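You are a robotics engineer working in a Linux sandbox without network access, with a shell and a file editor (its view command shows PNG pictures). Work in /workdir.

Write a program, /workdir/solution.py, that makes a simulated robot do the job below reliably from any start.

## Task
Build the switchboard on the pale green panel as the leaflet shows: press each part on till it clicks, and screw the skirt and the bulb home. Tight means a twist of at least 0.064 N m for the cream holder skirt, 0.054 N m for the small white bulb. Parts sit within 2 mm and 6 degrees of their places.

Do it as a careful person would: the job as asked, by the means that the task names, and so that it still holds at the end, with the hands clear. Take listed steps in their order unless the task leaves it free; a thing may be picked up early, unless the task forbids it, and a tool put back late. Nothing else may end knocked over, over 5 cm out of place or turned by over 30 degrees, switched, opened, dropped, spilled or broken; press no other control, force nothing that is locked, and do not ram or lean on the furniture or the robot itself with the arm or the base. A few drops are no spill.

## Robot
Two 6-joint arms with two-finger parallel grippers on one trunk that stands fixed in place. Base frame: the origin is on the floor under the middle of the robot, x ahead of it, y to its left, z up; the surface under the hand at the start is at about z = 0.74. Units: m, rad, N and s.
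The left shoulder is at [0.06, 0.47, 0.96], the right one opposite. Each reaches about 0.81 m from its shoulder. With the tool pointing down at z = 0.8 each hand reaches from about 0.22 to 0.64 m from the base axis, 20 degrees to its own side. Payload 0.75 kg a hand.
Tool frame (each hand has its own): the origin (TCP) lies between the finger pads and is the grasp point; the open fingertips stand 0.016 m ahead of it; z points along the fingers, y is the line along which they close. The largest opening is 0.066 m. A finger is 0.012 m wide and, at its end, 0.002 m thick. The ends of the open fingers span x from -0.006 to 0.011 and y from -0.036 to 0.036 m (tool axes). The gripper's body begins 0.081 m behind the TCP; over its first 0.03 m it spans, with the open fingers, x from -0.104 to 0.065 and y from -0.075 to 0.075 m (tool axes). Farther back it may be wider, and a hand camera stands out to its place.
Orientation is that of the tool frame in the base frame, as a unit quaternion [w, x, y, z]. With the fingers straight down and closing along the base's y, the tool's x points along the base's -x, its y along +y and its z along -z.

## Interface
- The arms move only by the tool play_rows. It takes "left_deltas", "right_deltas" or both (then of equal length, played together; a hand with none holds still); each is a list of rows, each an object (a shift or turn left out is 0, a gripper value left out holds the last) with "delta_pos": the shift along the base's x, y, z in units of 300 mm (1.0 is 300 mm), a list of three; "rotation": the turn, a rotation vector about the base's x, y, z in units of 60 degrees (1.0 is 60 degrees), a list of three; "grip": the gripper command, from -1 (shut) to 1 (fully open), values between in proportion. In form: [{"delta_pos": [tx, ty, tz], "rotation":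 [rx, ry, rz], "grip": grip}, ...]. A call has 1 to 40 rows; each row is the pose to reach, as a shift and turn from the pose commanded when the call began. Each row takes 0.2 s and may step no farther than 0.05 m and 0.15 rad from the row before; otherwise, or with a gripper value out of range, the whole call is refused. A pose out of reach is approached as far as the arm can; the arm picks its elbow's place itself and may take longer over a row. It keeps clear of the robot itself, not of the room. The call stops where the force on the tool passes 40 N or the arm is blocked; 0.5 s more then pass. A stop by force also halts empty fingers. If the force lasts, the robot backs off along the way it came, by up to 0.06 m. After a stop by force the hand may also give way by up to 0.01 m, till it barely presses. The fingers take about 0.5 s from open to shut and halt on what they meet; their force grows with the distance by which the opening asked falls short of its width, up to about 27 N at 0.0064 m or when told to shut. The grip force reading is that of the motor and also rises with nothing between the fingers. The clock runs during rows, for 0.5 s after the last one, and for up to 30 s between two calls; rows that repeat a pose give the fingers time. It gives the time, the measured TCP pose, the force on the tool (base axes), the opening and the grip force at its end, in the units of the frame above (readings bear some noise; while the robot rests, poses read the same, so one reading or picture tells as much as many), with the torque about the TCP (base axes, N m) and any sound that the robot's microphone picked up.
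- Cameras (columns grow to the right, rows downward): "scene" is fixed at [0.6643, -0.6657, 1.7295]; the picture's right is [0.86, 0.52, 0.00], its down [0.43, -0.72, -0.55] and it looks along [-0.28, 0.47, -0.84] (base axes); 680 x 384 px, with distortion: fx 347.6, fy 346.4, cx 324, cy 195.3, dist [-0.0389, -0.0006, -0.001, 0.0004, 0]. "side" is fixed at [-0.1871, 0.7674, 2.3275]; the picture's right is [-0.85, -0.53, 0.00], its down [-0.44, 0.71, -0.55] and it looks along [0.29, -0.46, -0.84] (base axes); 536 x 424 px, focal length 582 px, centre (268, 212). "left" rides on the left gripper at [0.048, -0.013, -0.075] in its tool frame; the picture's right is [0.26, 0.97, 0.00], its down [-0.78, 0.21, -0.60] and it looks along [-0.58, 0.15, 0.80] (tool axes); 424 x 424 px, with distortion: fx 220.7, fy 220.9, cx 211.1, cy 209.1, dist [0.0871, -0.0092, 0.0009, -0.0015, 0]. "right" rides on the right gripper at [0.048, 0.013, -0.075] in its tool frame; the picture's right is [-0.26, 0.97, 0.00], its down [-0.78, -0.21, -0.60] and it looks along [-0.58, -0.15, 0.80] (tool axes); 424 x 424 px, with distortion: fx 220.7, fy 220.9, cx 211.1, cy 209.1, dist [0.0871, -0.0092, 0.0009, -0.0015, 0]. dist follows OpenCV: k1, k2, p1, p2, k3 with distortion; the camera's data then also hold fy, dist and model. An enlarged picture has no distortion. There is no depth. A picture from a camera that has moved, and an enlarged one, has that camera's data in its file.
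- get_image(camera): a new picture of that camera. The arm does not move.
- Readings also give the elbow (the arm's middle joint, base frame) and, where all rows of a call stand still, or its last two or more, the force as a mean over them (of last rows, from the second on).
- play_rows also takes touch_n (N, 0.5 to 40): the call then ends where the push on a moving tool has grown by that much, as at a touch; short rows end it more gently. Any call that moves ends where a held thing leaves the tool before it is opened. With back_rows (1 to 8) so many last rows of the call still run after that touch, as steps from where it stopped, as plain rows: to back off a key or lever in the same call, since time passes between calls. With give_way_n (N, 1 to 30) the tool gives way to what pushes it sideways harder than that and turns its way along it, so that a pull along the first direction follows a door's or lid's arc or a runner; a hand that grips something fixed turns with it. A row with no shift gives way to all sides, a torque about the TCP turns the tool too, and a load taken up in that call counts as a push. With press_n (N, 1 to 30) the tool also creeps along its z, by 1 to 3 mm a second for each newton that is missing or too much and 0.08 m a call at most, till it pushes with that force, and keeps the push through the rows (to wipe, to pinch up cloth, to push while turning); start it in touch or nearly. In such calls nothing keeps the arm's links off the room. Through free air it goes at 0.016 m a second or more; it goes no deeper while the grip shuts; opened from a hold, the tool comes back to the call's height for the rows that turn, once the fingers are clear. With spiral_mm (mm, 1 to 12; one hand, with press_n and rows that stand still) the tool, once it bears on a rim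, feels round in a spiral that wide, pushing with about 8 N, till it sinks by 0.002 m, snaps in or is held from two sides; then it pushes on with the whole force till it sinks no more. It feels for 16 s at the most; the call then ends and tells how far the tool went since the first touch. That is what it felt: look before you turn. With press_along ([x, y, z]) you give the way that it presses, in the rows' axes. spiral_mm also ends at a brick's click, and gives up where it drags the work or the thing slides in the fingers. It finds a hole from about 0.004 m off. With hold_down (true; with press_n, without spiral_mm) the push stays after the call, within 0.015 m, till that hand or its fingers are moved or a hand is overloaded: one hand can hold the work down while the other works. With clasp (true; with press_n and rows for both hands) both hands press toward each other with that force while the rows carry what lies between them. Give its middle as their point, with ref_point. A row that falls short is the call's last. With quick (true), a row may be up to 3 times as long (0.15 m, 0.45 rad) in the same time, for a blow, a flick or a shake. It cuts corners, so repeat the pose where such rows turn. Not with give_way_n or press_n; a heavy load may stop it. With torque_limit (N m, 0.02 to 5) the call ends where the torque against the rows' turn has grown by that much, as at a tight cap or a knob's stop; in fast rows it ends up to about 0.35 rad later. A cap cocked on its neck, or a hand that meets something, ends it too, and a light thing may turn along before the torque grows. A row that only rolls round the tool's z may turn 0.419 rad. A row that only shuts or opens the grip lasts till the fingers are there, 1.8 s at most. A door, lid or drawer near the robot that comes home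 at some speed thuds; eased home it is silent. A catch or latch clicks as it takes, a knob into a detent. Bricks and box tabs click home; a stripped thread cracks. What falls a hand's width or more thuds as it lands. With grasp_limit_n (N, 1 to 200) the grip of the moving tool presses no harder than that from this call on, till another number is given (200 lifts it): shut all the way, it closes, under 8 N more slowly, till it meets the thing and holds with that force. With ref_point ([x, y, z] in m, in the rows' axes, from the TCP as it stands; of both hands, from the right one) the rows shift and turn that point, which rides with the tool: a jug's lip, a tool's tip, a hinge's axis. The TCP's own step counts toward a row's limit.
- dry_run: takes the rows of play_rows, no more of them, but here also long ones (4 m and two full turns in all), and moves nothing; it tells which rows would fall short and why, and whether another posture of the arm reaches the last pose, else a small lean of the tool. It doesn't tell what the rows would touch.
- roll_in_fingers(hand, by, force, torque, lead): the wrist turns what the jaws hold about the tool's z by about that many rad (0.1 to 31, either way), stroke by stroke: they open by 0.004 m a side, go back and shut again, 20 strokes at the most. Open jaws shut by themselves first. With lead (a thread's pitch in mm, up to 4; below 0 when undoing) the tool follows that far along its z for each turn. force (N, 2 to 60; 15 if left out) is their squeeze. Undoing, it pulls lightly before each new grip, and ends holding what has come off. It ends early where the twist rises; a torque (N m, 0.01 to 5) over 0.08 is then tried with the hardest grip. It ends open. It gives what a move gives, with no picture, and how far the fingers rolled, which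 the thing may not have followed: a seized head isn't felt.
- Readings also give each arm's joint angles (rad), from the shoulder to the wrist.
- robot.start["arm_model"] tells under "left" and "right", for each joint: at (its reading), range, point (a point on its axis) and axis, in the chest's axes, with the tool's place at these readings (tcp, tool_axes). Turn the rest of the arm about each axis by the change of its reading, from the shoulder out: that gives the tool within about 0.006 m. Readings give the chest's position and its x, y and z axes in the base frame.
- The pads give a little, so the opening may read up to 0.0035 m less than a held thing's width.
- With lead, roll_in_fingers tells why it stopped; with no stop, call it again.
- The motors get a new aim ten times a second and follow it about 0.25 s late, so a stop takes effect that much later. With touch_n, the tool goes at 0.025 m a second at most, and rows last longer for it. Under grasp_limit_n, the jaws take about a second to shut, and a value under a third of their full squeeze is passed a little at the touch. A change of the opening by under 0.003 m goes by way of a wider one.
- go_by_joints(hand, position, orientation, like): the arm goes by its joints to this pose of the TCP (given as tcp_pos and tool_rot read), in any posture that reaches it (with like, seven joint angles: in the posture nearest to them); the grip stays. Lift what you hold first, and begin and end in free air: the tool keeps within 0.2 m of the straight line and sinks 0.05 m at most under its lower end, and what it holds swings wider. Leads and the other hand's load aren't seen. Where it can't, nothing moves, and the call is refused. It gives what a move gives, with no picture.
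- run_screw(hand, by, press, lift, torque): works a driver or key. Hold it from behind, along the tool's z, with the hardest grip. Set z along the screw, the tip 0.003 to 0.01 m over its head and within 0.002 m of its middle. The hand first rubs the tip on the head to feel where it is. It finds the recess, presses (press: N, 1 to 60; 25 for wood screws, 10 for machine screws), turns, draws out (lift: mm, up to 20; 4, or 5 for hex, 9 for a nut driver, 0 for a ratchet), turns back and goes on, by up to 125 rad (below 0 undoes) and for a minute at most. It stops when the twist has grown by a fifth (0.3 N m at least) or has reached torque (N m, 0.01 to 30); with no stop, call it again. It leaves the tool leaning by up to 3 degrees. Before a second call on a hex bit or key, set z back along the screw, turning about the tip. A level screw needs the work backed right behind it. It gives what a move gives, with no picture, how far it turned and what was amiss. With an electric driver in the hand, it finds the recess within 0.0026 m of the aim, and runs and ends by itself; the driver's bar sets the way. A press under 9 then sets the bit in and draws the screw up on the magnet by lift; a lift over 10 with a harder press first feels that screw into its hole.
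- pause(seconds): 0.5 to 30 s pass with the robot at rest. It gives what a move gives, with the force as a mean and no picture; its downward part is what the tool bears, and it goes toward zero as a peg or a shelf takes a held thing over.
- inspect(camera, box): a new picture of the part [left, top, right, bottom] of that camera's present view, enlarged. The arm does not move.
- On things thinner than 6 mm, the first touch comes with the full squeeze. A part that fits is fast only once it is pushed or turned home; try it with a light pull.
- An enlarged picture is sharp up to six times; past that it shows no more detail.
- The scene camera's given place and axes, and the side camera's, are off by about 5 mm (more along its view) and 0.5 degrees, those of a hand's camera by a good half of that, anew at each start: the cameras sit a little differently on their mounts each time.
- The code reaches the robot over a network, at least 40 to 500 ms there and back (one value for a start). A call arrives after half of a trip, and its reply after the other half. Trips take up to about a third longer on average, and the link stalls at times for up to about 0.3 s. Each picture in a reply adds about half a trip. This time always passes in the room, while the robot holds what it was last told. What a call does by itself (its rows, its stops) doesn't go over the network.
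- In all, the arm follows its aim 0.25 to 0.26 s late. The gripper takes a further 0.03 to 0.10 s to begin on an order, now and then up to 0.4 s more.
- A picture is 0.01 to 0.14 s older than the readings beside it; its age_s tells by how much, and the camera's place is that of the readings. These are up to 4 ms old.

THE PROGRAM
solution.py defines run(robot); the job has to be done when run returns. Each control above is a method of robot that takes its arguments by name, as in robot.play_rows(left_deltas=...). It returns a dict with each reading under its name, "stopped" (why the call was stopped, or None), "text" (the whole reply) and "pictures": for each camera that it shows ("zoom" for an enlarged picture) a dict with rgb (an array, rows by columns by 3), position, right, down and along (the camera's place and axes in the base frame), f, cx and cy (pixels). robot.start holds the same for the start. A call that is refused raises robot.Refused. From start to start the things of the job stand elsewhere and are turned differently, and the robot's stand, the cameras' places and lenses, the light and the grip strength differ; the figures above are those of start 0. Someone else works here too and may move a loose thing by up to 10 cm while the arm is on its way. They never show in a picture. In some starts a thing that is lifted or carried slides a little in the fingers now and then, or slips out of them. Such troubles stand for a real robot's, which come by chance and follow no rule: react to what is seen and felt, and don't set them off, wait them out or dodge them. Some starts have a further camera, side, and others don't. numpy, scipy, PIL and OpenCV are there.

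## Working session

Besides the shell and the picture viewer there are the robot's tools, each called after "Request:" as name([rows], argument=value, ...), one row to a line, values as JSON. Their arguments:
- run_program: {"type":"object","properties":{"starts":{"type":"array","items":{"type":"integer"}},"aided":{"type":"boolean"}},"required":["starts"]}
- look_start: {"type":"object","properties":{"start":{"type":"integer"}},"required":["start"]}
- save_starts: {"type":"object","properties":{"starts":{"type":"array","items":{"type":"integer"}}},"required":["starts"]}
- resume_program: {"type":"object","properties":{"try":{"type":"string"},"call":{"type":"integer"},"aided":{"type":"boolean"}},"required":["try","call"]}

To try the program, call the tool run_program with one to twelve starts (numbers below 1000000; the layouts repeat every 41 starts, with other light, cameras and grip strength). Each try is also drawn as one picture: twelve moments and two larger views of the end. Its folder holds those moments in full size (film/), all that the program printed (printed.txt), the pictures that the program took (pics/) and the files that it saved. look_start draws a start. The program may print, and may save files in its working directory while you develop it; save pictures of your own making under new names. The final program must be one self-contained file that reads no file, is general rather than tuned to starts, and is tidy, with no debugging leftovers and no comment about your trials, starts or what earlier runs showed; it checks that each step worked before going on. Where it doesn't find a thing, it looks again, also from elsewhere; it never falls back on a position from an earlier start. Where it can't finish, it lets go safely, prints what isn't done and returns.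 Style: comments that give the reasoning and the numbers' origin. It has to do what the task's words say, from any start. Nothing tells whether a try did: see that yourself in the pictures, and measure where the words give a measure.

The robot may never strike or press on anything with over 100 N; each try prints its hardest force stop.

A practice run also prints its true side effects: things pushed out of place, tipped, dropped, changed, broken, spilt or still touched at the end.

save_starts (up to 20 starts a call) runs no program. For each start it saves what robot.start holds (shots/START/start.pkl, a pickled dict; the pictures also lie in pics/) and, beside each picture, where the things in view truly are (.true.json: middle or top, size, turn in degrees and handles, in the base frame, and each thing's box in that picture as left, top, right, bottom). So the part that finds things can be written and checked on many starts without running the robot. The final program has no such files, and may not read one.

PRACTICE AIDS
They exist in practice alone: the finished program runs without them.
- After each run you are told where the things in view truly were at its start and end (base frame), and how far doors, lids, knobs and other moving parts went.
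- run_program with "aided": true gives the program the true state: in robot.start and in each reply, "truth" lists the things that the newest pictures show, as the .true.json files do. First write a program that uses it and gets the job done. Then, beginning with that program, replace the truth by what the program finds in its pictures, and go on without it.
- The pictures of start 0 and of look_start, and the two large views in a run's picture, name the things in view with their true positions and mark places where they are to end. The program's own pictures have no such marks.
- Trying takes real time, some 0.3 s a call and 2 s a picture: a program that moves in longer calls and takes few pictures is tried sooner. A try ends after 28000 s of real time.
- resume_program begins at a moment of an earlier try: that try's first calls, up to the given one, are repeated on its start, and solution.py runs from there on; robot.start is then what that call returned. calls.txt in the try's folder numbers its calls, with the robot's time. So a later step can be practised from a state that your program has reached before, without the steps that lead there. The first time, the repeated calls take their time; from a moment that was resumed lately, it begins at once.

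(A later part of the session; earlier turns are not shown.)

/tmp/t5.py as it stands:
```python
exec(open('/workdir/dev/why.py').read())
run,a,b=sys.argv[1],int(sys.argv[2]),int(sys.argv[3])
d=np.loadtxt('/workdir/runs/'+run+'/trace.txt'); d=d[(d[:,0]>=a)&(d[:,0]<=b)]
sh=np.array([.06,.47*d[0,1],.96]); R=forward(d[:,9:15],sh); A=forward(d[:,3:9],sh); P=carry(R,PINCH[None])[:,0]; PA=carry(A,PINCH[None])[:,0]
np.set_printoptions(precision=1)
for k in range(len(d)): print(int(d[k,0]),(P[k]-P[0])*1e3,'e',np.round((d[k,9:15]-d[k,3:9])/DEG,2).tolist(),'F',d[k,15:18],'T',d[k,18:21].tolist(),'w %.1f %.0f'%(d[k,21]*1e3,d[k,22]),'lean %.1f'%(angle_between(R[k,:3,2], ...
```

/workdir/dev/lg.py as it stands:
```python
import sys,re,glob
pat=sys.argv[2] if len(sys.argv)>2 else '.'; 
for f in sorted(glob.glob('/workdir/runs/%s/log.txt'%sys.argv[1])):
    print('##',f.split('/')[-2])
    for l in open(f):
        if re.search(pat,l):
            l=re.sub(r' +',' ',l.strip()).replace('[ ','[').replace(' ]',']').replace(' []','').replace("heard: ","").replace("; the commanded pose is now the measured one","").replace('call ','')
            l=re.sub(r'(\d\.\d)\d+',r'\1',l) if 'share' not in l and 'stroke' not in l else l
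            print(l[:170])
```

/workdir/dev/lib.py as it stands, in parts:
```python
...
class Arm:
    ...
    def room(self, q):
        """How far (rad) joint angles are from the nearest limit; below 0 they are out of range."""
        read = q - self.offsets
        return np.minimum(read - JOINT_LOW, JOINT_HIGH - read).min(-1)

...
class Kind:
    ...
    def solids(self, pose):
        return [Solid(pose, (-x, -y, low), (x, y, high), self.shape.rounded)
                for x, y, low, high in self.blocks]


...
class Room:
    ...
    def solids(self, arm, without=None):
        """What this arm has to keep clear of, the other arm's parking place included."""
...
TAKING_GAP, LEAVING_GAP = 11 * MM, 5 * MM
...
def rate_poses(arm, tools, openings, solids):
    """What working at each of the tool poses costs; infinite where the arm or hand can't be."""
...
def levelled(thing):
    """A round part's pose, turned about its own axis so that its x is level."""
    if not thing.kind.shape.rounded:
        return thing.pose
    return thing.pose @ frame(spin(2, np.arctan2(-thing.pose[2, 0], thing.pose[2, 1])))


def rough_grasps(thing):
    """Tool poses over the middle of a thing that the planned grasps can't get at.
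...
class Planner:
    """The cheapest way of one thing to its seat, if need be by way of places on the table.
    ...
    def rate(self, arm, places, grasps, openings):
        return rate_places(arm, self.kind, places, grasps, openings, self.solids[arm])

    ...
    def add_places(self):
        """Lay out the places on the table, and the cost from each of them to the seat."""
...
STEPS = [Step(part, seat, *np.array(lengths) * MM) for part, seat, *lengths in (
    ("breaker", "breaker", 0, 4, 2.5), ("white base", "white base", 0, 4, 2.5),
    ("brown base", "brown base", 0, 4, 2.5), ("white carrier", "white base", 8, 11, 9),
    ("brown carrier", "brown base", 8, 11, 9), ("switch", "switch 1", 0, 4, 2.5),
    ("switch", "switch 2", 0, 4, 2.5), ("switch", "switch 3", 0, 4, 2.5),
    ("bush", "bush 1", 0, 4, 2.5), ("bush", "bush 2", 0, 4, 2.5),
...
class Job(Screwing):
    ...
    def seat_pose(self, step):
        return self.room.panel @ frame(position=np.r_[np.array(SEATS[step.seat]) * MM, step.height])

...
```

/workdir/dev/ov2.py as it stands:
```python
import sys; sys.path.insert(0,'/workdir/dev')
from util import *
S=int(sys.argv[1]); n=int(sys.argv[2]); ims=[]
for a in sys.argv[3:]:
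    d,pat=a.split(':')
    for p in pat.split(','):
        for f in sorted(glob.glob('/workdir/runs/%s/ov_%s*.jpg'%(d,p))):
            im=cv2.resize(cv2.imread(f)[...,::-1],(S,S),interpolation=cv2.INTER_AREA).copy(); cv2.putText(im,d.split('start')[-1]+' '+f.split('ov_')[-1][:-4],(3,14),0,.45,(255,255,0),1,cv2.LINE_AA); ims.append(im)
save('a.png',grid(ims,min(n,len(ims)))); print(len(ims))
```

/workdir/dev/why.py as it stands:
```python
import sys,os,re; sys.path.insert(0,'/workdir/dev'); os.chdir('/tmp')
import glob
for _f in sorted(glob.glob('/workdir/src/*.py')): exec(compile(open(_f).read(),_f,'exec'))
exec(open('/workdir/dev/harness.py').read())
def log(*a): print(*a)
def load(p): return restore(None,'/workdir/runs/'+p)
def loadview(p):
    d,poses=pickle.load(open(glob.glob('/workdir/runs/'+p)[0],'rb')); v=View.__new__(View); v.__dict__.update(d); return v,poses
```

```bash
cd /workdir; grep -n "stopped" runs/022_*/log.txt | cut -c1-200; python3 /tmp/t5.py 022_start2 230 240;  python3 /tmp/t5.py 022_start2 286 296; grep -n "relaxed" runs/022_*/log.txt | awk '{print}' | sed -E 's/ +/ /g' | cut -c6-90 | head -50
```

```text
runs/022_start2/log.txt:103:  !! call 236 fetch>press_on>press ['heard: pop', 'stopped in row 1 (right hand): the force on the tool passed its limit at 40 N (the readings are from after the stop); the
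runs/022_start2/log.txt:135:  !! call 291 secure>mend>press_again>press ['heard: pop', 'stopped in row 1 (right hand): the force on the tool passed its limit at 40 N (the readings are from after the s
runs/022_start21/log.txt:210:  !! call 453 secure>push_home>press ['stopped in row 1 (right hand): the force on the tool passed its limit at 40 N (the readings are from after the stop); the commanded 
runs/022_start21/log.txt:294:  !! call 554 secure>push_home>press ['stopped in row 1 (right hand): the force on the tool passed its limit at 40 N (the readings are from after the stop); the commanded 
runs/022_start36/log.txt:204:  !! call 424 secure>press_again>open_to ['stopped in row 2 (left hand): the held thing left the tool; the commanded pose is now the measured one']
runs/022_start36/log.txt:242:  !! call 507 secure>push_home>press ['stopped in row 1 (left hand): the force on the tool passed its limit at 40 N (the readings are from after the stop); the commanded p
runs/022_start36/log.txt:258:  !! call 541 secure>push_home>press ['stopped in row 1 (left hand): the force on the tool passed its limit at 41 N (the readings are from after the stop); the commanded p
runs/022_start8/log.txt:101:  !! call 237 secure>push_home>press ['stopped in row 1 (left hand): the force on the tool passed its limit at 40 N (the readings are from after the stop); the commanded po
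runs/022_start8/log.txt:380:  !! call 1002 secure>mend>press_again>press ['stopped in row 1 (right hand): the force on the tool passed its limit at 40 N (the readings are from after the stop); the com
runs/022_start8/log.txt:389:  !! call 1020 secure>mend>press_again>press ['heard: pop', 'stopped in row 1 (right hand): the force on the tool passed its limit at 40 N (the readings are from after the 
runs/022_start8/log.txt:405:  !! call 1053 secure>mend>press_again>press ['heard: pop', 'stopped in row 1 (left hand): the force on the tool passed its limit at 40 N (the readings are from after the s
230 [0. 0. 0.] e [0.01, 0.51, 0.22, -0.15, -0.07, 0.01] F [-14.3 -15.3   3.9] T [0.32, -0.09, 0.1] w 21.8 33 lean 22.7
231 [ 0.2 -0.3 -0.5] e [-0.14, 0.02, -0.01, -0.72, -0.21, 0.12] F [-10.4 -13.9   5.9] T [0.18, -0.31, 0.16] w 21.8 33 lean 22.5
232 [ 0.3 -0.4 -0.8] e [-0.36, -0.44, -0.55, -1.04, -0.27, -0.25] F [ 0.7 -1.4  9.5] T [-0.28, -0.15, 0.1] w 21.8 34 lean 22.0
233 [ 0.3  0.1 -1.1] e [-0.5, -0.98, -0.79, -1.58, -0.76, -0.36] F [12.4  8.5 13.2] T [-0.34, -0.03, 0.04] w 21.8 33 lean 21.8
234 [ 0.9 -0.6 -1.6] e [-0.8, -1.58, -0.9, -1.93, -1.3, -0.36] F [ 8.3  0.2 13.8] T [0.07, -0.51, 0.33] w 21.8 33 lean 21.5
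235 [ 1.  -0.6 -1.9] e [-0.95, -2.16, -1.14, -2.56, -1.64, -0.34] F [22.3 13.8 18.1] T [-0.37, -0.22, 0.15] w 21.8 33 lean 21.3
236 [ 1.  -1.  -1.7] e [-1.18, -2.74, -1.44, -2.88, -1.87, -0.36] F [-5.7 -6.2 -0.4] T [0.26, -0.07, 0.03] w 21.8 33 lean 20.8
237 [ 0.9 -1.  -1.6] e [-0.05, 1.53, 0.65, 0.12, -0.27, 0.04] F [-6.1 -5.7 -0.6] T [0.26, -0.14, 0.09] w 21.8 33 lean 20.8
238 [ 0.9 -1.4 -1.5] e [-0.02, 1.58, 0.53, -0.02, -0.04, -0.03] F [-5.2 -5.9 -0.5] T [0.28, -0.11, 0.09] w 35.0 0 lean 20.8
239 [-0.6 -3.8 23.5] e [0.06, 2.95, 1.41, 0.11, -0.72, 0.15] F [ 0.6  0.9 -7.5] T [0.17, -0.24, 0.05] w 35.0 0 lean 20.4
286 [0. 0. 0.] e [-0.05, 0.02, 0.17, -0.81, -0.29, -0.31] F [-6.1 -5.1  8.8] T [-0.36, -0.28, 0.01] w 25.9 31 lean 23.1
287 [-0.   0.  -0.1] e [-0.16, -0.49, -0.16, -1.48, -0.53, -0.39] F [13.2 12.7 10.5] T [-0.68, -0.07, 0.01] w 25.9 31 lean 22.9
288 [-0.3 -0.  -0.2] e [-0.39, -1.01, -0.58, -1.6, -0.67, -0.65] F [ 8.7  3.7 12.1] T [-0.31, -0.42, 0.13] w 25.9 31 lean 22.3
289 [-0.5 -0.2 -0.5] e [-0.68, -1.63, -0.74, -1.59, -1.14, -0.86] F [15.4  9.5 15. ] T [-0.65, -0.23, 0.1] w 25.9 32 lean 21.7
290 [-0.5 -0.5 -0.5] e [-0.75, -2.17, -1.0, -2.5, -1.36, -0.66] F [18.1 12.3 17.5] T [-0.43, -0.4, 0.26] w 25.9 31 lean 21.6
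291 [-1.1 -0.9 -0.4] e [-0.93, -2.78, -1.18, -2.86, -1.58, -0.73] F [-11.4 -13.   -0.6] T [0.32, -0.12, 0.07] w 26.0 32 lean 21.2
292 [-0.8 -0.8 -0.1] e [0.03, 1.74, 0.33, 0.06, 0.13, -0.06] F [-6.5 -6.8 -1.1] T [0.21, -0.11, 0.05] w 26.0 32 lean 21.2
293 [-0.8 -1.4 -0.1] e [0.02, 1.84, 0.1, 0.04, 0.5, -0.13] F [-11.4 -12.3  -0.2] T [0.3, -0.11, 0.1] w 39.0 0 lean 21.1
294 [-2.  -4.1 36.9] e [0.18, 3.1, 1.26, -0.08, -0.52, 0.05] F [ 0.4  1.8 -8.1] T [0.19, -0.25, 0.05] w 39.0 0 lean 20.8
296 [-0.6 -0.2 44.2] e [-0.02, 0.44, 0.21, 0.21, 0.16, -0.09] F [3.7 2.6 4.9] T [-0.18, 0.26, -0.1] w 29.9 0 lean 23.2
022_start13/log.txt:27: relaxed [-0.63 0.9 3.11] [ 0.61 -0.9 -0.47] [-27.5 24.5 2.6] 
022_start13/log.txt:61: relaxed [-2.22 1.38 -0.11] [-0.6 -0.63 -0.83] [ 0.5 -0.5 0.7]
022_start13/log.txt:96: relaxed [-1.03 -7.26 -1.16] [-3.94 -2.37 2.74] [-4.5 -2.5 -0.
022_start13/log.txt:146: relaxed [-2.88 0.58 0.1 ] [ 0.26 -0.48 0.22] [ 5.8 4.2 -0.6]
022_start13/log.txt:168: relaxed [-0.64 0.88 0.88] [0.13 0.07 0.04] [1.5 2.4 1.1] 29.
022_start17/log.txt:24: relaxed [-1.44 0.67 0.77] [ 0.53 -0.28 -0.41] [ 4.7 -5.6 -1. 
022_start17/log.txt:47: relaxed [-1.74 -0.43 0.1 ] [ 0.48 -0.31 -0.43] [-4.5 5.9 -0.6
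022_start17/log.txt:76: relaxed [-1.78 1.4 0.87] [ 2.46 -1.55 -1.49] [ 11.4 -12.6 1.5
022_start17/log.txt:124: relaxed [-1.78 -0.08 2.27] [ 2.1 2.74 -2.48] [ 0.3 -1.3 0.9]
022_start17/log.txt:173: relaxed [0.39 0.59 3.31] [-0.19 -0.1 -0.52] [-4.6 -3.1 1.2] 
022_start2/log.txt:31: relaxed [ 1.91 -0.55 1.25] [ 0.13 -0.11 -0.23] [5.3 6.6 0.8] 2
022_start2/log.txt:67: relaxed [2.12 0.34 0.62] [-1.43 -0.63 -1.08] [ 7.6 5.9 -2.7] 2
022_start2/log.txt:104: relaxed [0.98 0.08 6.62] [-2.45 -1.86 -1.86] [-6.1 -5.7 -0.6]
022_start2/log.txt:195: relaxed [-2.32 -0.21 -0.84] [ 1.25 1.35 -1.06] [ 8.6 7. -1.6]
022_start2/log.txt:219: relaxed [-0.31 -1.04 -0.13] [0.14 0.35 0.12] [15.1 8.9 2.8] 3
022_start21/log.txt:26: relaxed [ 0.75 -1.59 0.95] [-0.49 -0.19 -0.63] [7.1 9.1 0.1] 
022_start21/log.txt:81: relaxed [-0.68 -3.48 0.42] [-2.61 -0.81 1.18] [ 2.1 0. -0.3] 
022_start21/log.txt:120: relaxed [-0.5 -0.59 -1.31] [ 1.24 1.11 -0.35] [-3.6 -1.4 0.5
022_start21/log.txt:160: relaxed [-1.07 0.88 -1.61] [ 0.76 1.17 -0.1 ] [-1.7 -0.5 -2.
022_start21/log.txt:201: relaxed [-0.07 -0.5 -1.51] [0.78 1.15 0.03] [ 0.2 -0.4 -2. ]
022_start21/log.txt:242: relaxed [0.31 0.33 0.81] [ 1.11 0.88 -0.13] [-12.1 -10.1 -3.
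022_start21/log.txt:285: relaxed [-0.84 0.77 -1.23] [ 0.9 0.68 -0.18] [21.5 17.3 -0.8
022_start25/log.txt:27: relaxed [ 0.88 -0.75 1.11] [ 0.13 -0.42 0.04] [ 15.6 -13.3 -3
022_start25/log.txt:52: relaxed [0.9 0.4 0.96] [ 0.66 -0.5 0.46] [ 18. -21.6 0.2] 26.
022_start25/log.txt:84: relaxed [0.65 0.95 1.75] [ 1.74 -1.63 -1.38] [ 13.4 -11.7 1.4
022_start25/log.txt:119: relaxed [ 0.81 5.18 -0.2 ] [ 4.16 -2.65 -2.49] [10.1 -7.6 -0
022_start25/log.txt:150: relaxed [0.55 0.13 0.01] [ 0.23 0.01 -0.45] [-14.2 -13.6 -2.
022_start3/log.txt:35: relaxed [-0.48 0.03 0.53] [ 0.15 0.59 -0.24] [ -8.8 -11.1 -2.6
022_start3/log.txt:71: relaxed [ 0.29 -0.62 -0.5 ] [ 1.13 1.04 -0.58] [ 1.2 1.1 -5.8]
022_start3/log.txt:109: relaxed [ 2.25 -0.69 1.12] [-0.29 -0.28 -0.34] [-4.4 -6. -2.8
022_start3/log.txt:146: relaxed [-0.63 0.18 0.39] [ 0.44 0.92 -0.51] [-10.9 -10.1 -3.
022_start3/log.txt:174: relaxed [ 2.54 -1.75 -0.02] [-0.23 0.72 0.07] [11.3 7.3 1.6] 
022_start36/log.txt:28: relaxed [-0.36 -0.18 0.44] [-0.22 0.29 -0.01] [-6.1 3.8 -1.4]
022_start36/log.txt:51: relaxed [ 1.53 -0.42 0.71] [ 0.13 0.19 -0.18] [-9.5 8.6 0.8] 
022_start36/log.txt:115: relaxed [0.77 2.16 2.36] [ 3.53 -3.32 -2.91] [ 2. -2.6 -1.3]
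022_start36/log.txt:167: relaxed [ 1.79 12. -5.91] [ 4.02 -2.95 -3.47] [14.3 -7.3 -0.
022_start36/log.txt:314: relaxed [-0.43 -1.44 -0.64] [-0.09 0.42 -0.35] [-5.6 -5.3 -1
022_start8/log.txt:25: relaxed [-0.9 0.48 1.06] [-0.14 0.53 -0.06] [-5.1 6.7 -1.9] 25
022_start8/log.txt:47: relaxed [1.04 0.43 0.4 ] [ 0.16 -0.28 0.38] [ 24.6 -12.5 -2.2]
022_start8/log.txt:81: relaxed [ 9.08 -16.8 28.86] [-0.1 -4.48 -0.01] [ 2.6 0. -8.1] 
022_start8/log.txt:184: relaxed [-0.12 2.2 1.14] [ 1.38 -0.89 -0.61] [-9.2 5.5 -1.7] 
022_start8/log.txt:225: relaxed [-4.19 1.57 1.23] [-3.45 -4.02 -2.28] [ 2.2 3. -1.6] 
022_start8/log.txt:256: relaxed [0.99 0.18 0.8 ] [-0.75 0.7 0.6 ] [-5.3 -2.7 -5. ] 30
```

```bash
cd /workdir; sed -n 62,102p runs/022_start8/log.txt | sed -E 's/ +/ /g' | cut -c1-170; python3 /tmp/t5.py 022_start8 212 226
```

```text
 028_see
 plan left total 8.7 pinch [ 0. 0. 22.] lean 53 in part 38 w 44
 029_lying share 0.84 [-0.09 -0.28 -0.12]
 at [ 0.02 -0.89 -0.49] [-5.4 6.3 5.7]
 030_held share 0.60 w 42.8 [-0.13 -0.53 0.68] [-0.39 -0.27 -0.51]
 031_held share 0.66 w 42.8 [-0.16 -0.71 0.04] [-0.38 0.07 -0.14]
 032_panel share 0.67 [-0.42 0.11 -0.29] [-0.13 0.29 0. ]
 near [ 0.43 0.48 18.08] [ 0.35 0.11 -0.24] [13.3 -7.2 -3.2] 42.8 []
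 033_held share 0.70 w 42.8 [-0.03 -0.15 0.03] [ 0.08 -0.13 0.07]
 034_panel share 0.62 [-0.42 0.15 -0.09] [-0.12 0.08 0.04]
 step [-0.73 1.12 11.26] [0.69 0.74 0.02] [-7.8 5. 3.7] 42.8 []
 mouth [-0.25 0.22 12.77] [ 0.01 0.71 -0.24] [ 3.2 -2. -1.2] 42.8 []
 in0 [-0.99 1.01 9.68] [ 0.42 0.41 -0.35] [ 4.1 -1.7 3.6] 42.8 []
 in0 [-0.33 0.78 8.35] [0.06 0.45 0.18] [11. -4.8 5.7] 42.8 []
 F4 [ 0.6 -0.17 -2.29] [ 0.3 -0.55 -0.1 ] [ 21.2 -14.4 3.8]
 F8 [ 0.18 -0.14 -3.08] [ 1.11 -1.41 -0.77] [ 3.1 -6.4 9.1]
 F12 [-0.39 -0.23 -3.6 ] [ 2.28 -2.57 -1.49] [ 13.6 -14.5 11. ]
 F16 [-0.14 1.54 -5.04] [ 3.29 -3.27 -1.94] [ 27.3 -26. 14.1]
 !! call 197 fetch>press_on>press>relax ['heard: pop']
 relaxed [ 9.08 -16.8 28.86] [-0.1 -4.48 -0.01] [ 2.6 0. -8.1] 42.8 ['heard: pop']
 035_panel share 0.44 [-0.11 -0.45 0.39] [-0.18 -0.08 -0.34]
 036_seated share 0.31 [-0.38 -0.17 2.52] [ 3.16 -0.35 -1.04]
 tips [ 4.11 -3.3 22.94] [ 3.7 -2.7 5.8]
 F4 [1.49 2.12 0.07] [ 0.62 -0.34 0.13] [-14.8 10.1 -0.9]
 F8 [ 2.1 3.9 -1.12] [ 1.38 -0.72 -0.31] [ 5.6 -5.1 1.6]
 F12 [-1.55 9.32 -9.72] [ 3.01 -0.47 -1.11] [ 4.5 -3.9 1.6]
 F16 [ -6.44 15.56 -23.68] [ 4.35 -0.06 -1.75] [ 3.6 -2.2 5. ]
 TROUBLE out of reach secure>press_again>come_over>travel
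 037_again share 0.53 [ 1.54 0.28 -0.08]
 038_see 
 039_see
 040_panel share 0.44 [-0.66 -0.74 -0.03] [-0.08 -0.21 -0.24]
 041_seated share 0.28 [-0.18 -0.15 1.91] [1.62 0.72 0.46]
 tips [-0.12 0.66 -4.85] [-16.2 14.9 7. ]
 F4 [-0.47 -0. -2.02] [0.11 0.45 0.14] [-4.6 3.9 10.7]
 F8 [-0.34 0.34 -2.51] [0.05 0.58 0.46] [ 8.6 -6.1 17.3]
 F12 [-0.06 0.88 -2.87] [-0.04 0.76 0.56] [ 14.2 -12. 18.9]
 F16 [-0.78 1.66 -3.06] [-0.08 0.77 0.64] [ 22.7 -19.3 20.7]
 F20 [-1.29 1.99 -3.31] [-0.21 0.95 0.84] [ 16. -12.9 23.7]
 !! call 237 secure>push_home>press ['stopped in row 1 (left hand): the force on the tool passed its limit at 40 N (the readings are from after the stop); the commanded p
 042_panel share 0.41 [-0.7 -0.58 -0.26] [ 0.01 -0.31 -0.22]
212 [0. 0. 0.] e [-1.07, -3.78, -0.61, -0.69, -2.16, -1.87] F [ 3.6 -2.2  5. ] T [0.07, 0.42, -0.13] w 0.0 26 lean 31.6
213 [ 3.2 -2.7 11.1] e [-1.22, 0.04, -2.15, 0.31, -1.41, -2.52] F [ 0.1  0.  -7.5] T [0.01, -0.35, 0.08] w 0.0 26 lean 32.6
214 [ 11.5 -10.3  73.7] e [-1.11, 1.42, -4.37, 0.7, -1.0, -3.05] F [-0.7  0.9 -7.6] T [-0.27, -0.26, 0.21] w 0.0 26 lean 35.3
215 [ 2.3  3.4 59.2] e [3.02, 15.0, -45.12, -15.73, 34.15, -50.36] F [-4.   4.8 10.1] T [0.04, 0.22, 0.02] w 30.1 0 lean 15.5
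217 [-96.1 -19.8 112.6] e [0.15, 2.96, -0.16, 0.11, 0.41, -0.17] F [-2.4  3.  -7.2] T [-0.31, -0.3, 0.06] w 66.1 0 lean 10.0
219 [-41.2  25.9 120.7] e [-0.38, 2.78, 1.2, 0.31, -0.08, -0.21] F [ 6.5 -6.5 -3.4] T [0.36, 0.31, -0.05] w 66.1 0 lean 12.7
221 [ 15.6 127.2 139.5] e [-0.14, 2.7, 0.03, 0.28, 0.16, 0.07] F [16.2 -6.2 -1.7] T [0.13, 0.07, -0.2] w 66.1 0 lean 37.2
223 [-6.6  5.6 -9. ] e [0.14, 0.05, 1.36, -0.36, -0.08, 0.17] F [-13.8  14.1   3.7] T [0.27, 0.4, 0.07] w 34.9 0 lean 25.6
225 [-5.8  4.7 -8.3] e [-0.0, 0.16, 1.08, 0.23, -0.09, -0.18] F [-8.5  9.6  5.2] T [0.25, 0.39, 0.11] w 0.0 26 lean 25.9
226 [ -3.4   2.2 -16. ] e [0.18, -0.03, 0.45, 0.01, 0.71, -0.13] F [-11.8  12.8   7.6] T [0.31, 0.39, 0.07] w 0.0 26 lean 26.9
```

```bash
cd /workdir; python3 dev/lg.py '022_start36' '=====|!!|relaxed|tips|MEND|plan|place|TROUBLE|seated|see |held|lying|UNBAL' | sed -n 1,110p
```

```text
## 022_start36
===== ('white base', 'white base')
002_see white base 0 q0.8 (584 165)
plan left total 1.6 pinch [0. 0. 17.] lean 15 in part 15 w 27
004_lying share 0.80 [-0.08 -0.17 0.38]
005_held share 0.69 w 25.9 [-1.38 -0.03 -0.62] [0.03 0.39 -0.03]
006_held share 0.64 w 25.9 [0.2 -0.12 -0.29] [-0.24 0.31 -0.22]
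008_held share 0.65 w 25.9 [-0.08 0.07 0.27] [0.11 -0.36 0.32]
!! 129 fetch>press_on>press ['snap']
relaxed [-0.3 -0.1 0.4] [-0.2 0.2 -0.0] [-6.1 3.8 -1.4] 25.9
011_seated share 0.72 [-0.73 0.24 0.77] [1.03 -0.34 0.3]
===== ('brown base', 'brown base')
012_see brown base 0 q0.8 (294 547)
plan left total 1.1 pinch [0. 0. 17.] lean 7 in part 8 w 27
014_lying share 0.79 [0.16 -0.19 0.5]
015_held share 0.74 w 25.8 [-0.1 1.06 -0.07] [-0.02 0.46 -0.03]
016_held share 0.63 w 25.8 [-0.15 0.11 0.07] [-0.49 -0.04 -0.06]
018_held share 0.68 w 25.8 [0.05 0.01 -0.08] [-0.35 0.11 -0.17]
!! 158 fetch>press_on>press ['snap']
relaxed [1.5 -0.4 0.7] [0.1 0.1 -0.1] [-9.5 8.6 0.8] 25.8
021_seated share 0.74 [0.1 0.08 0.7] [0.06 0.03 -0.25]
===== ('white carrier', 'white base')
022_see white carrier 180 q0.8 (638 313)
plan left total 18.1 pinch [0. 0. 15.5] lean 37 in part 142 w 44
024_lying share 0.82 [-0.09 0.35 0.12]
025_held share 0.77 w 42.7 [2.13 -1.13 0.69] [-0.02 -0.56 0.03]
place: direct inf via 1.4 + 13.2 [0.5 0.4 0.7] up 0.0
026_held share 0.78 w 42.7 [-0.27 -0.13 0.4] [0.23 -0.17 0.08]
027_see white carrier 96 q0.5 (504 454)
plan left total 12.3 pinch [0. 0. 15.5] lean 51 in part 45 w 44
029_lying share 0.58 [-1.82 5.99 -0.11]
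030_held share 0.57 w 42.7 [3.04 0.37 0.] [0.46 6.2 0.63]
place: direct inf via 0.8 + 6.5 [0.5 0.3 0.7] up 1.0
031_held share 0.70 w 42.7 [-9.68 0.09 2.8] [0.39 -22.43 -0.46]
TROUBLE the white carrier has slid in the fingers fetch>set_down>check_grasp
032_held share 0.68 w 42.7 [-0.12 0.03 0.13] [0.01 -0.08 -0.06]
place: direct inf via 0.5 + 14.4 [0.4 0.2 0.7] up 0.0
033_held share 0.55 w 42.7 [0.12 -0.11 -0.] [-0.08 0.41 -0.42]
034_see white carrier 180 q0.8 (461 249); outlet base 173 q0.2 (509 286)
plan left total 18.6 pinch [0. 0. 15.5] lean 38 in part 142 w 44
036_lying share 0.81 [0.12 0.43 0.1]
037_held share 0.75 w 42.8 [0.23 0.68 0.3] [0.32 -0.91 0.09]
place: direct inf via 1.9 + 14.9 [0.4 0.4 0.7] up 0.0
038_held share 0.73 w 42.8 [0.12 -0.12 -0.09] [0.1 -0.17 0.06]
039_see white carrier 90 q0.8 (484 458)
plan left total 8.8 pinch [0. 0. 22.] lean 52 in part 38 w 44
041_lying share 0.82 [-0.08 0.25 0.19]
042_held share 0.73 w 42.8 [-0.08 0.35 -0.1] [0.21 0.25 -0.04]
043_held share 0.68 w 42.8 [0.54 0.06 -1.17] [0.45 0.43 0.16]
045_held share 0.70 w 42.8 [-0.05 -0. 0.29] [-0.2 0.35 0.2]
!! 256 fetch>press_on>press ['snap']
!! 257 fetch>press_on>press>relax ['pop']
relaxed [0.7 2.1 2.3] [3.5 -3.3 -2.9] [2. -2.6 -1.3] 43.0 ['pop']
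MEND 1 white base
048_seated share 0.73 [-0.33 0.19 -0.05] [0.42 0.27 0.27]
!! 265 secure>mend>press_again>open_to ['snap']
050_seated share 0.77 [-0.41 -0.04 1.71] [-0.65 -0.63 -0.92]
===== ('brown carrier', 'brown base')
051_see
053_see brown carrier 64 q0.6 (624 412); lamp body 0 q0.5 (567 486)
055_see
057_see brown carrier 64 q0.6 (624 412); lamp body 0 q0.4 (567 485); lens 0 q0.7 (524 510)
059_see
061_see brown carrier 64 q0.6 (624 412); lamp body 0 q0.5 (567 486); lens 0 q0.7 (524 510)
063_see brown carrier 64 q0.8 (623 412)
plan left total 16.2 pinch [0. 0. 15.5] lean 19 in part 82 w 44
065_lying share 0.84 [-0.05 0.16 0.12]
066_held share 0.62 w 43.0 [-0.68 0.71 1.33] [-0.4 0.89 0.2]
place: direct inf via 0.0 + 15.2 [0.5 0.3 0.7] up 0.0
067_held share 0.73 w 43.0 [0.23 0.02 -0.85] [0.38 -1.03 0.05]
068_see brown carrier 53 q0.4 (553 406)
plan left total 3.0 pinch [0. 0. 22.] lean 38 in part 15 w 44
070_lying share 0.46 [0.12 -0.77 -2.7]
071_held share 0.73 w 42.8 [-8.56 -0.2 7.38] [0.11 -19.58 -0.55]
072_held share 0.66 w 42.8 [-0.47 -0.11 1.13] [0.07 0.06 -0.07]
074_held share 0.65 w 42.8 [-0.19 -0.06 0.3] [0.05 -0.07 -0.05]
relaxed [1.7 12. -5.9] [4.0 -2.9 -3.4] [14.3 -7.3 -0.1] 42.9
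077_seated share 0.40 [-0.35 0.14 1.06] [-4.77 -1.09 -0.06]
tips [-1.8 0.3 -2.5] [-8.9 6.7 4.4]
!! 353 secure>push_home>press ['pop']
079_seated share 0.37 [0.73 0.08 -0.53] [-0.47 -1.03 -0.06]
TROUBLE the fingers have met something secure>press_again>come_down
081_see bulb 0 q0.7 (599 43)
084_seated share 0.49 [-0.22 -0.29 0.27] [-0.85 0.83 -0.78]
tips [0.1 0.0 -1.3] [4.3 -3.1 5.1]
086_seated share 0.46 [0.41 0.96 -0.5] [0.19 -0.35 -0.34]
TROUBLE the fingers have met something secure>press_again>come_down
088_see bulb 0 q0.6 (599 42); brown carrier 50 q0.2 (487 97)
091_seated share 0.36 [1.23 0.96 -0.02] [1.15 -1.16 -1.39]
tips [-1.7 1.4 -9.7] [-7.4 6.7 2.5]
093_seated share 0.34 [0.16 -0.3 -0.76] [-1.01 -0.14 -1.06]
!! 424 secure>press_again>open_to ['stopped in row 2 (left hand): the held thing left the tool']
TROUBLE the fingers miss the brown carrier in its seat secure>press_again
095_see
098_seated share 0.37 [-0.31 1.76 4.62] [1.92 -1.59 -1.28]
tips [-0.3 -0.3 -0.4] [-4. 5.1 4.1]
100_seated share 0.37 [0.62 1.33 -0.35] [2.48 0.46 -0.89]
TROUBLE the fingers have met something secure>press_again>come_down
102_see bulb 0 q0.5 (599 42)
105_seated share 0.47 [-0.03 0.12 -3.04] [0.22 0.29 -0.1]
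tips [-0.6 1.4 -3.8] [-7.1 6.7 3.5]
107_seated share 0.49 [0.86 -0.03 -0.43] [-0.6 -0.34 -0.54]
TROUBLE the fingers have met something secure>press_again>come_down
109_see bulb 0 q0.5 (599 43)
112_seated share 0.41 [0.12 0.05 -2.78] [0.02 0.24 -0.22]
tips [-1.4 1.6 -11.3] [-6. 5.1 4.]
!! 507 secure>push_home>press ['stopped in row 1 (left hand): the force on the tool passed its limit at 40 N (the readings are from after the stop); the commanded pose is
114_seated share 0.31 [0.64 -0.06 -0.21] [2.72 -0.84 -0.15]
TROUBLE the fingers have met something secure>press_again>come_down
116_see bulb 0 q0.7 (599 44)
```

```bash
cd /workdir; awk '$1>=190 && $1<=200 {printf "%s aim",$1; for(i=4;i<=9;i++) printf " %.1f",$i*57.296; printf " | read"; for(i=10;i<=15;i++) printf " %.1f",$i*57.296; print ""}' runs/022_start8/trace.txt; ls runs/022_start8 | grep -v "^ov_\|^v_" | head -20; grep -n "^19[5-8]" runs/022_start8/calls.txt | cut -c1-400
```

```text
190 aim -30.9 54.6 53.5 -46.6 54.1 -102.7 | read -30.9 56.5 53.6 -46.5 54.3 -102.5
191 aim -31.3 55.8 54.3 -46.5 53.3 -102.3 | read -31.0 56.4 54.1 -46.2 53.8 -102.3
192 aim -31.3 55.8 54.5 -46.8 52.8 -101.9 | read -31.0 56.4 54.5 -46.8 53.1 -102.1
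193 aim -31.1 56.1 55.1 -45.0 53.0 -102.0 | read -31.1 56.6 54.6 -46.4 52.6 -101.9
194 aim -31.2 56.9 55.4 -43.1 53.0 -101.8 | read -31.4 56.5 54.5 -45.2 52.4 -101.9
195 aim -31.2 57.4 55.7 -41.2 53.1 -101.7 | read -31.8 56.3 54.5 -43.4 52.2 -102.1
196 aim -31.2 58.0 56.1 -39.2 53.2 -101.7 | read -32.0 56.2 54.6 -42.1 52.1 -102.3
197 aim -32.0 54.4 54.8 -42.3 51.8 -102.2 | read -32.7 55.7 51.9 -43.8 50.9 -103.7
198 aim -32.0 54.4 54.8 -42.3 51.8 -102.2 | read -32.7 55.6 51.2 -43.9 51.0 -103.9
199 aim -33.1 49.8 51.6 -42.6 53.2 -106.3 | read -33.7 53.1 44.9 -43.6 53.1 -109.2
200 aim -34.8 48.3 55.7 -29.9 51.3 -129.9 | read -35.7 50.1 50.5 -29.0 50.4 -132.7
calls.txt
film
film.png
log.txt
pics
printed.txt
solution.py
state_01.pkl
state_02.pkl
state_03.pkl
state_04.pkl
state_14.pkl
state_16.pkl
state_18.pkl
state_cal.pkl
tau.npy
trace.txt
195:195 376.5 s play_rows
196:196 377.4 s play_rows
197:197 379.0 s play_rows
198:198 380.4 s play_rows
1950:1950 2934.4 s play_rows
1951:1951 2938.6 s play_rows
1952:1952 2938.8 s inspect
1953:1953 2941.2 s play_rows
1954:1954 2942.2 s play_rows
1955:1955 2943.1 s play_rows
1956:1956 2944.0 s play_rows
1957:1957 2944.9 s play_rows
1958:1958 2945.9 s play_rows
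1959:1959 2946.8 s play_rows
1960:1960 2947.7 s play_rows
1961:1961 2948.6 s play_rows
1962:1962 2949.6 s play_rows
1963:1963 2950.5 s play_rows
1964:1964 2951.4 s play_rows
1965:1965 2952.3 s play_rows
1966:1966 2953.3 s play_rows
1967:1967 2954.3 s play_rows
1968:1968 2955.3 s play_rows
1969:1969 2956.2 s play_rows
1970:1970 2957.1 s play_rows
1971:1971 2958.0 s play_rows
1972:1972 2959.0 s play_rows
1973:1973 2960.2 s play_rows
1974:1974 2961.2 s play_rows
1975:1975 2962.1 s play_rows
1976:1976 2963.0 s play_rows
1977:1977 2964.0 s play_rows
1978:1978 2965.3 s play_rows
1979:1979 2969.8 s play_rows
1980:1980 2970.1 s inspect
1981:1981 2971.4 s play_rows
1982:1982 2973.6 s play_rows
1983:1983 2978.2 s play_rows
1984:1984 2978.4 s inspect
1985:1985 2985.0 s play_rows
1986:1986 2985.2 s inspect
1987:1987 2987.9 s play_rows
1988:1988 2988.1 s inspect
1989:1989 2996.0 s play_rows
```

```bash
cd /workdir; grep -H "^cpu\|== state" runs/022_start{2,25,21}/log.txt runs/021_start3/log.txt | cut -c6-100; cat > /tmp/t9.py <<'E'
exec(open('/workdir/dev/why.py').read())
job=load('022_start25/state_18.pkl')
b=[t for t in job.room.things if t.name=='bulb'][0]
print(b.middle,b.pose[:3,2],b.quality, job.room.panel[:3,3], job.room.leaflet[:3,3])
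for t in job.room.things:
    d=np.linalg.norm((t.middle-b.middle)[:2])
    if d<.15: print(t.name,t.middle,t.seated)
P=Planner(job.arms,job.room,b,job.seat_pose(STEPS[18]),job.rng)
print({a.name:P.holding[a].min() for a in job.arms},len(P.grasps.poses))
P.add_places(); print(np.sort(P.to_go)[[0,10,50]])
pose=levelled(b)
for a in job.arms:
    c,_=P.rate(a,pose[None],P.grasps.poses,P.grasps.widths+TAKING_GAP); print(a.name,np.isfinite(c).sum(),c.min())
    tools,w,o,e=rough_grasps(b); c=rate_poses(a,tools,o,job.room.solids(a)); print('rough',np.isfinite(c).sum(),np.isfinite(rate_poses(a,tools,o,[])).sum(),np.isfinite(rate_poses(a,tools,o,job.room.solids(a,b))).sum(), np.unique(w))
E
python3 /tmp/t9.py
```

```text
022_start2/log.txt:== state cal call 55 t 145 real 70
022_start2/log.txt:== state 01 call 98 t 208 real 142
022_start2/log.txt:== state 02 call 135 t 296 real 193
022_start2/log.txt:== state 03 call 187 t 404 real 263
022_start2/log.txt:== state 04 call 329 t 636 real 437
022_start2/log.txt:== state 14 call 381 t 730 real 508
022_start2/log.txt:== state 16 call 407 t 777 real 540
022_start2/log.txt:== state 18 call 539 t 997 real 701
022_start2/log.txt:== state end call 774 t 1412 real 987
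022_start2/log.txt:cpu 91 real 988
022_start25/log.txt:== state cal call 54 t 146 real 70
022_start25/log.txt:== state 01 call 97 t 217 real 142
022_start25/log.txt:== state 02 call 126 t 280 real 178
022_start25/log.txt:== state 03 call 155 t 336 real 214
022_start25/log.txt:== state 04 call 190 t 394 real 265
022_start25/log.txt:== state 14 call 254 t 517 real 388
022_start25/log.txt:== state 16 call 286 t 576 real 428
022_start25/log.txt:== state 18 call 587 t 1114 real 840
022_start25/log.txt:== state end call 651 t 1275 real 974
022_start25/log.txt:cpu 168 real 979
022_start21/log.txt:== state cal call 54 t 126 real 64
022_start21/log.txt:== state 01 call 97 t 179 real 142
022_start21/log.txt:== state 02 call 125 t 242 real 178
022_start21/log.txt:cpu 145 real 732
021_start3/log.txt:== state cal call 54 t 126 real 59
021_start3/log.txt:== state 00 call 97 t 178 real 97
021_start3/log.txt:== state 01 call 127 t 226 real 125
021_start3/log.txt:== state 02 call 174 t 304 real 179
021_start3/log.txt:== state 03 call 221 t 384 real 234
021_start3/log.txt:== state 04 call 341 t 585 real 396
021_start3/log.txt:== state 05 call 393 t 668 real 452
021_start3/log.txt:== state 06 call 419 t 703 real 475
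021_start3/log.txt:== state 07 call 447 t 750 real 507
021_start3/log.txt:== state 08 call 475 t 790 real 536
021_start3/log.txt:== state 09 call 505 t 835 real 568
021_start3/log.txt:== state 10 call 533 t 882 real 597
021_start3/log.txt:== state 11 call 563 t 932 real 629
021_start3/log.txt:== state 12 call 610 t 1010 real 675
021_start3/log.txt:== state 13 call 649 t 1059 real 707
021_start3/log.txt:== state 14 call 699 t 1135 real 755
021_start3/log.txt:== state 15 call 727 t 1171 real 781
021_start3/log.txt:== state 16 call 754 t 1211 real 809
021_start3/log.txt:== state 17 call 952 t 1582 real 1060
021_start3/log.txt:== state 18 call 1012 t 1689 real 1136
021_start3/log.txt:cpu 327 real 1457
[0.65 0.02 0.77] [ 0.91 -0.    0.43] 0.641991622597053 [0.42 0.13 0.76] [0.67 0.02 0.75]
bulb [0.65 0.02 0.77] False
knob [ 0.62 -0.13  0.75] False
bush [ 0.56 -0.02  0.76] False
{'right': np.float64(0.24366257575807662), 'left': np.float64(1.7837011174224218)} 96
[6.35 8.44 9.46]
right 0 inf
rough 0 0 0 [0.04 0.07]
left 0 inf
rough 0 0 0 [0.04 0.07]
```

```bash
cd /workdir; python3 dev/lg.py '022_start25' 'bulb|TROUBLE|FAILED' | cut -c1-200 | tail -12; python3 - <<'E'
import json,glob
for s in range(40):
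    for f in glob.glob('/workdir/shots/%d/pics/*.true.json'%s):
        for t in json.load(open(f))['things']:
            if 'bulb' in t['name']: print(s,t.get('centre'),t.get('tilt'),t.get('yaw')); break
        else: continue
        break
E
ls runs/022_start25 | grep see | tail -4; python3 dev/ov2.py 500 3 022_start25:$(ls runs/022_start25 | grep "^ov.*_see\.jpg" | tail -2 | sed 's/ov_//;s/_see.jpg//' | tr '\n' ',' | sed 's/,$//')
```

```text
115_see bulb 66 q0.6 (647 21)
TROUBLE no grasp takes the bulb to its seat fetch>taking>taking
118_see bulb 66 q0.6 (648 21); knob 26 q0.5 (620 -127); bush 180 q0.3 (560 -12)
120_see bulb 66 q0.5 (647 21)
TROUBLE no grasp takes the bulb to its seat fetch>taking>taking
123_see bulb 68 q0.3 (648 20); bush 0 q0.5 (561 -13)
125_see bulb 66 q0.6 (648 21)
TROUBLE no grasp takes the bulb to its seat fetch>taking>taking
128_see bulb 66 q0.6 (648 21); knob 26 q0.4 (620 -127); bush 180 q0.3 (560 -11)
130_see bulb 66 q0.5 (648 21)
TROUBLE no grasp takes the bulb to its seat fetch>taking>taking
STEP FAILED no grasp takes the bulb to its seat
v_128_see.pkl
v_129_see.pkl
v_130_see.pkl
v_131_see.pkl
2
```

View /workdir/view/a.png

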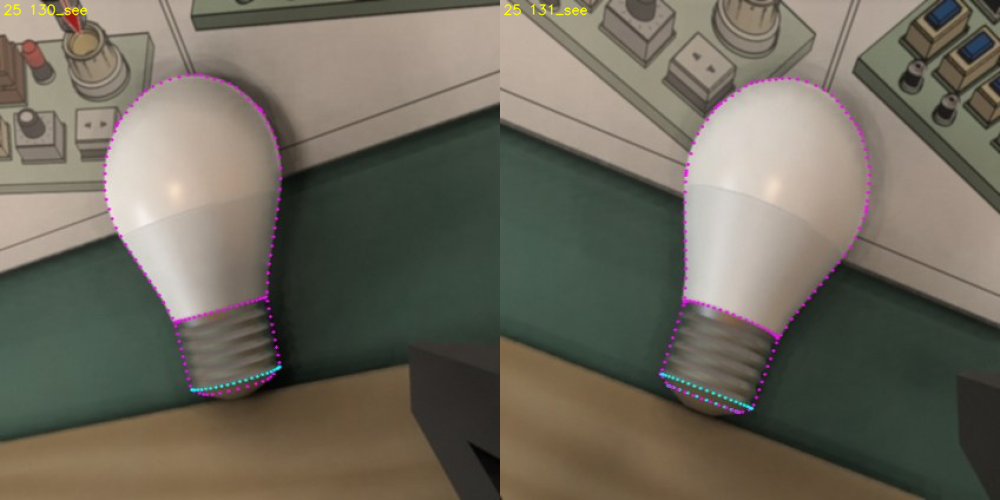

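```bash
cd /workdir; grep -n "bulb" runs/022_start25/log.txt | head -3 | sed -E 's/.*(bulb [^;]*).*/\1/'; for s in 13 21 36 2 3 8 17; do grep -h -o "bulb [0-9]* q[^;]*" runs/022_start$s/log.txt | head -1; done; cat dev/util.py | head -40; ls shots/25/pics
```

```text
bulb 64 q0.74 (648 16)
bulb 65 q0.69 (648 17)
bulb 65 q0.64 (648 17)
bulb 3 q0.86 (357 -508)
bulb 73 q0.55 (689 -182)
bulb 1 q0.81 (599 44)
bulb 8 q0.73 (525 -400)
bulb 3 q0.70 (582 -455)
bulb 7 q0.63 (473 -377)
bulb 2 q0.63 (384 -420)
import cv2, numpy as np, json, pickle, glob
def proj(p, X):
    R=np.array([p['right'],p['down'],p['along']]); c=(np.asarray(X)-np.array(p['position']))@R.T
    x=c[...,0]/c[...,2]; y=c[...,1]/c[...,2]
    if 'dist' in p:
        k1,k2,p1,p2,k3=p['dist']; r2=x*x+y*y; r2=np.minimum(r2,4); d=1+k1*r2+k2*r2**2+k3*r2**3
        x,y=x*d+2*p1*x*y+p2*(r2+2*x*x), y*d+p1*(r2+2*y*y)+2*p2*x*y
    u=np.stack([p['f']*x+p['cx'],p.get('fy',p['f'])*y+p['cy']],-1)
    u[c[...,2]<=0]=-1e4
    return u
def topdown(p,z=0.755,res=0.0015,xr=(0.2,0.85),yr=(-0.75,0.7)):
    xs=np.arange(xr[1],xr[0],-res); ys=np.arange(yr[1],yr[0],-res)
    X=np.stack(np.broadcast_arrays(xs[:,None],ys[None,:],z),-1)
    u=proj(p,X).astype(np.float32)
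    return cv2.remap(p['rgb'],u[...,0],u[...,1],cv2.INTER_CUBIC)
def loadpic(f):
    p=json.load(open(f[:-4]+'.json')); p['rgb']=cv2.imread(f)[...,::-1].copy(); return p
def save(name,rgb): cv2.imwrite('/workdir/view/'+name,np.ascontiguousarray(rgb[...,::-1]))
def grid(ims,n):
    h=max(i.shape[0] for i in ims); w=max(i.shape[1] for i in ims)
    ims=[np.pad(i,((0,h-i.shape[0]),(0,w-i.shape[1]),(0,0))) for i in ims]
    while len(ims)%n: ims.append(np.zeros_like(ims[0]))
    return np.vstack([np.hstack(ims[i:i+n]) for i in range(0,len(ims),n)])
def stitch(pics,F=1000.):
    """zoom pictures of one camera pose -> one picture"""
    lo=np.min([[-p['cx']/p['f'],-p['cy']/p['f']] for p in pics],0); hi=np.max([[(424-p['cx'])/p['f'],(424-p['cy'])/p['f']] for p in pics],0)
    W,H=((hi-lo)*F).astype(int); can=np.zeros((H,W,3),np.uint8)
    for p in pics:
        s=F/p['f']; M=np.array([[s,0,-p['cx']*s-lo[0]*F],[0,s,-p['cy']*s-lo[1]*F]])
        w=cv2.warpAffine(p['rgb'],M,(W,H),flags=cv2.INTER_CUBIC); m=cv2.erode(cv2.warpAffine(np.ones(p['rgb'].shape[:2],np.uint8),M,(W,H)),np.ones((7,7)))
        can[m>0]=w[m>0]
    q=dict(pics[0]); q.update(rgb=can,f=F,cx=-lo[0]*F,cy=-lo[1]*F); return q
000_left.json
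000_left.png
000_left.true.json
000_right.json
000_right.png
000_right.true.json
000_scene.json
000_scene.png
000_scene.true.json
000_side.json
000_side.png
000_side.true.json
```

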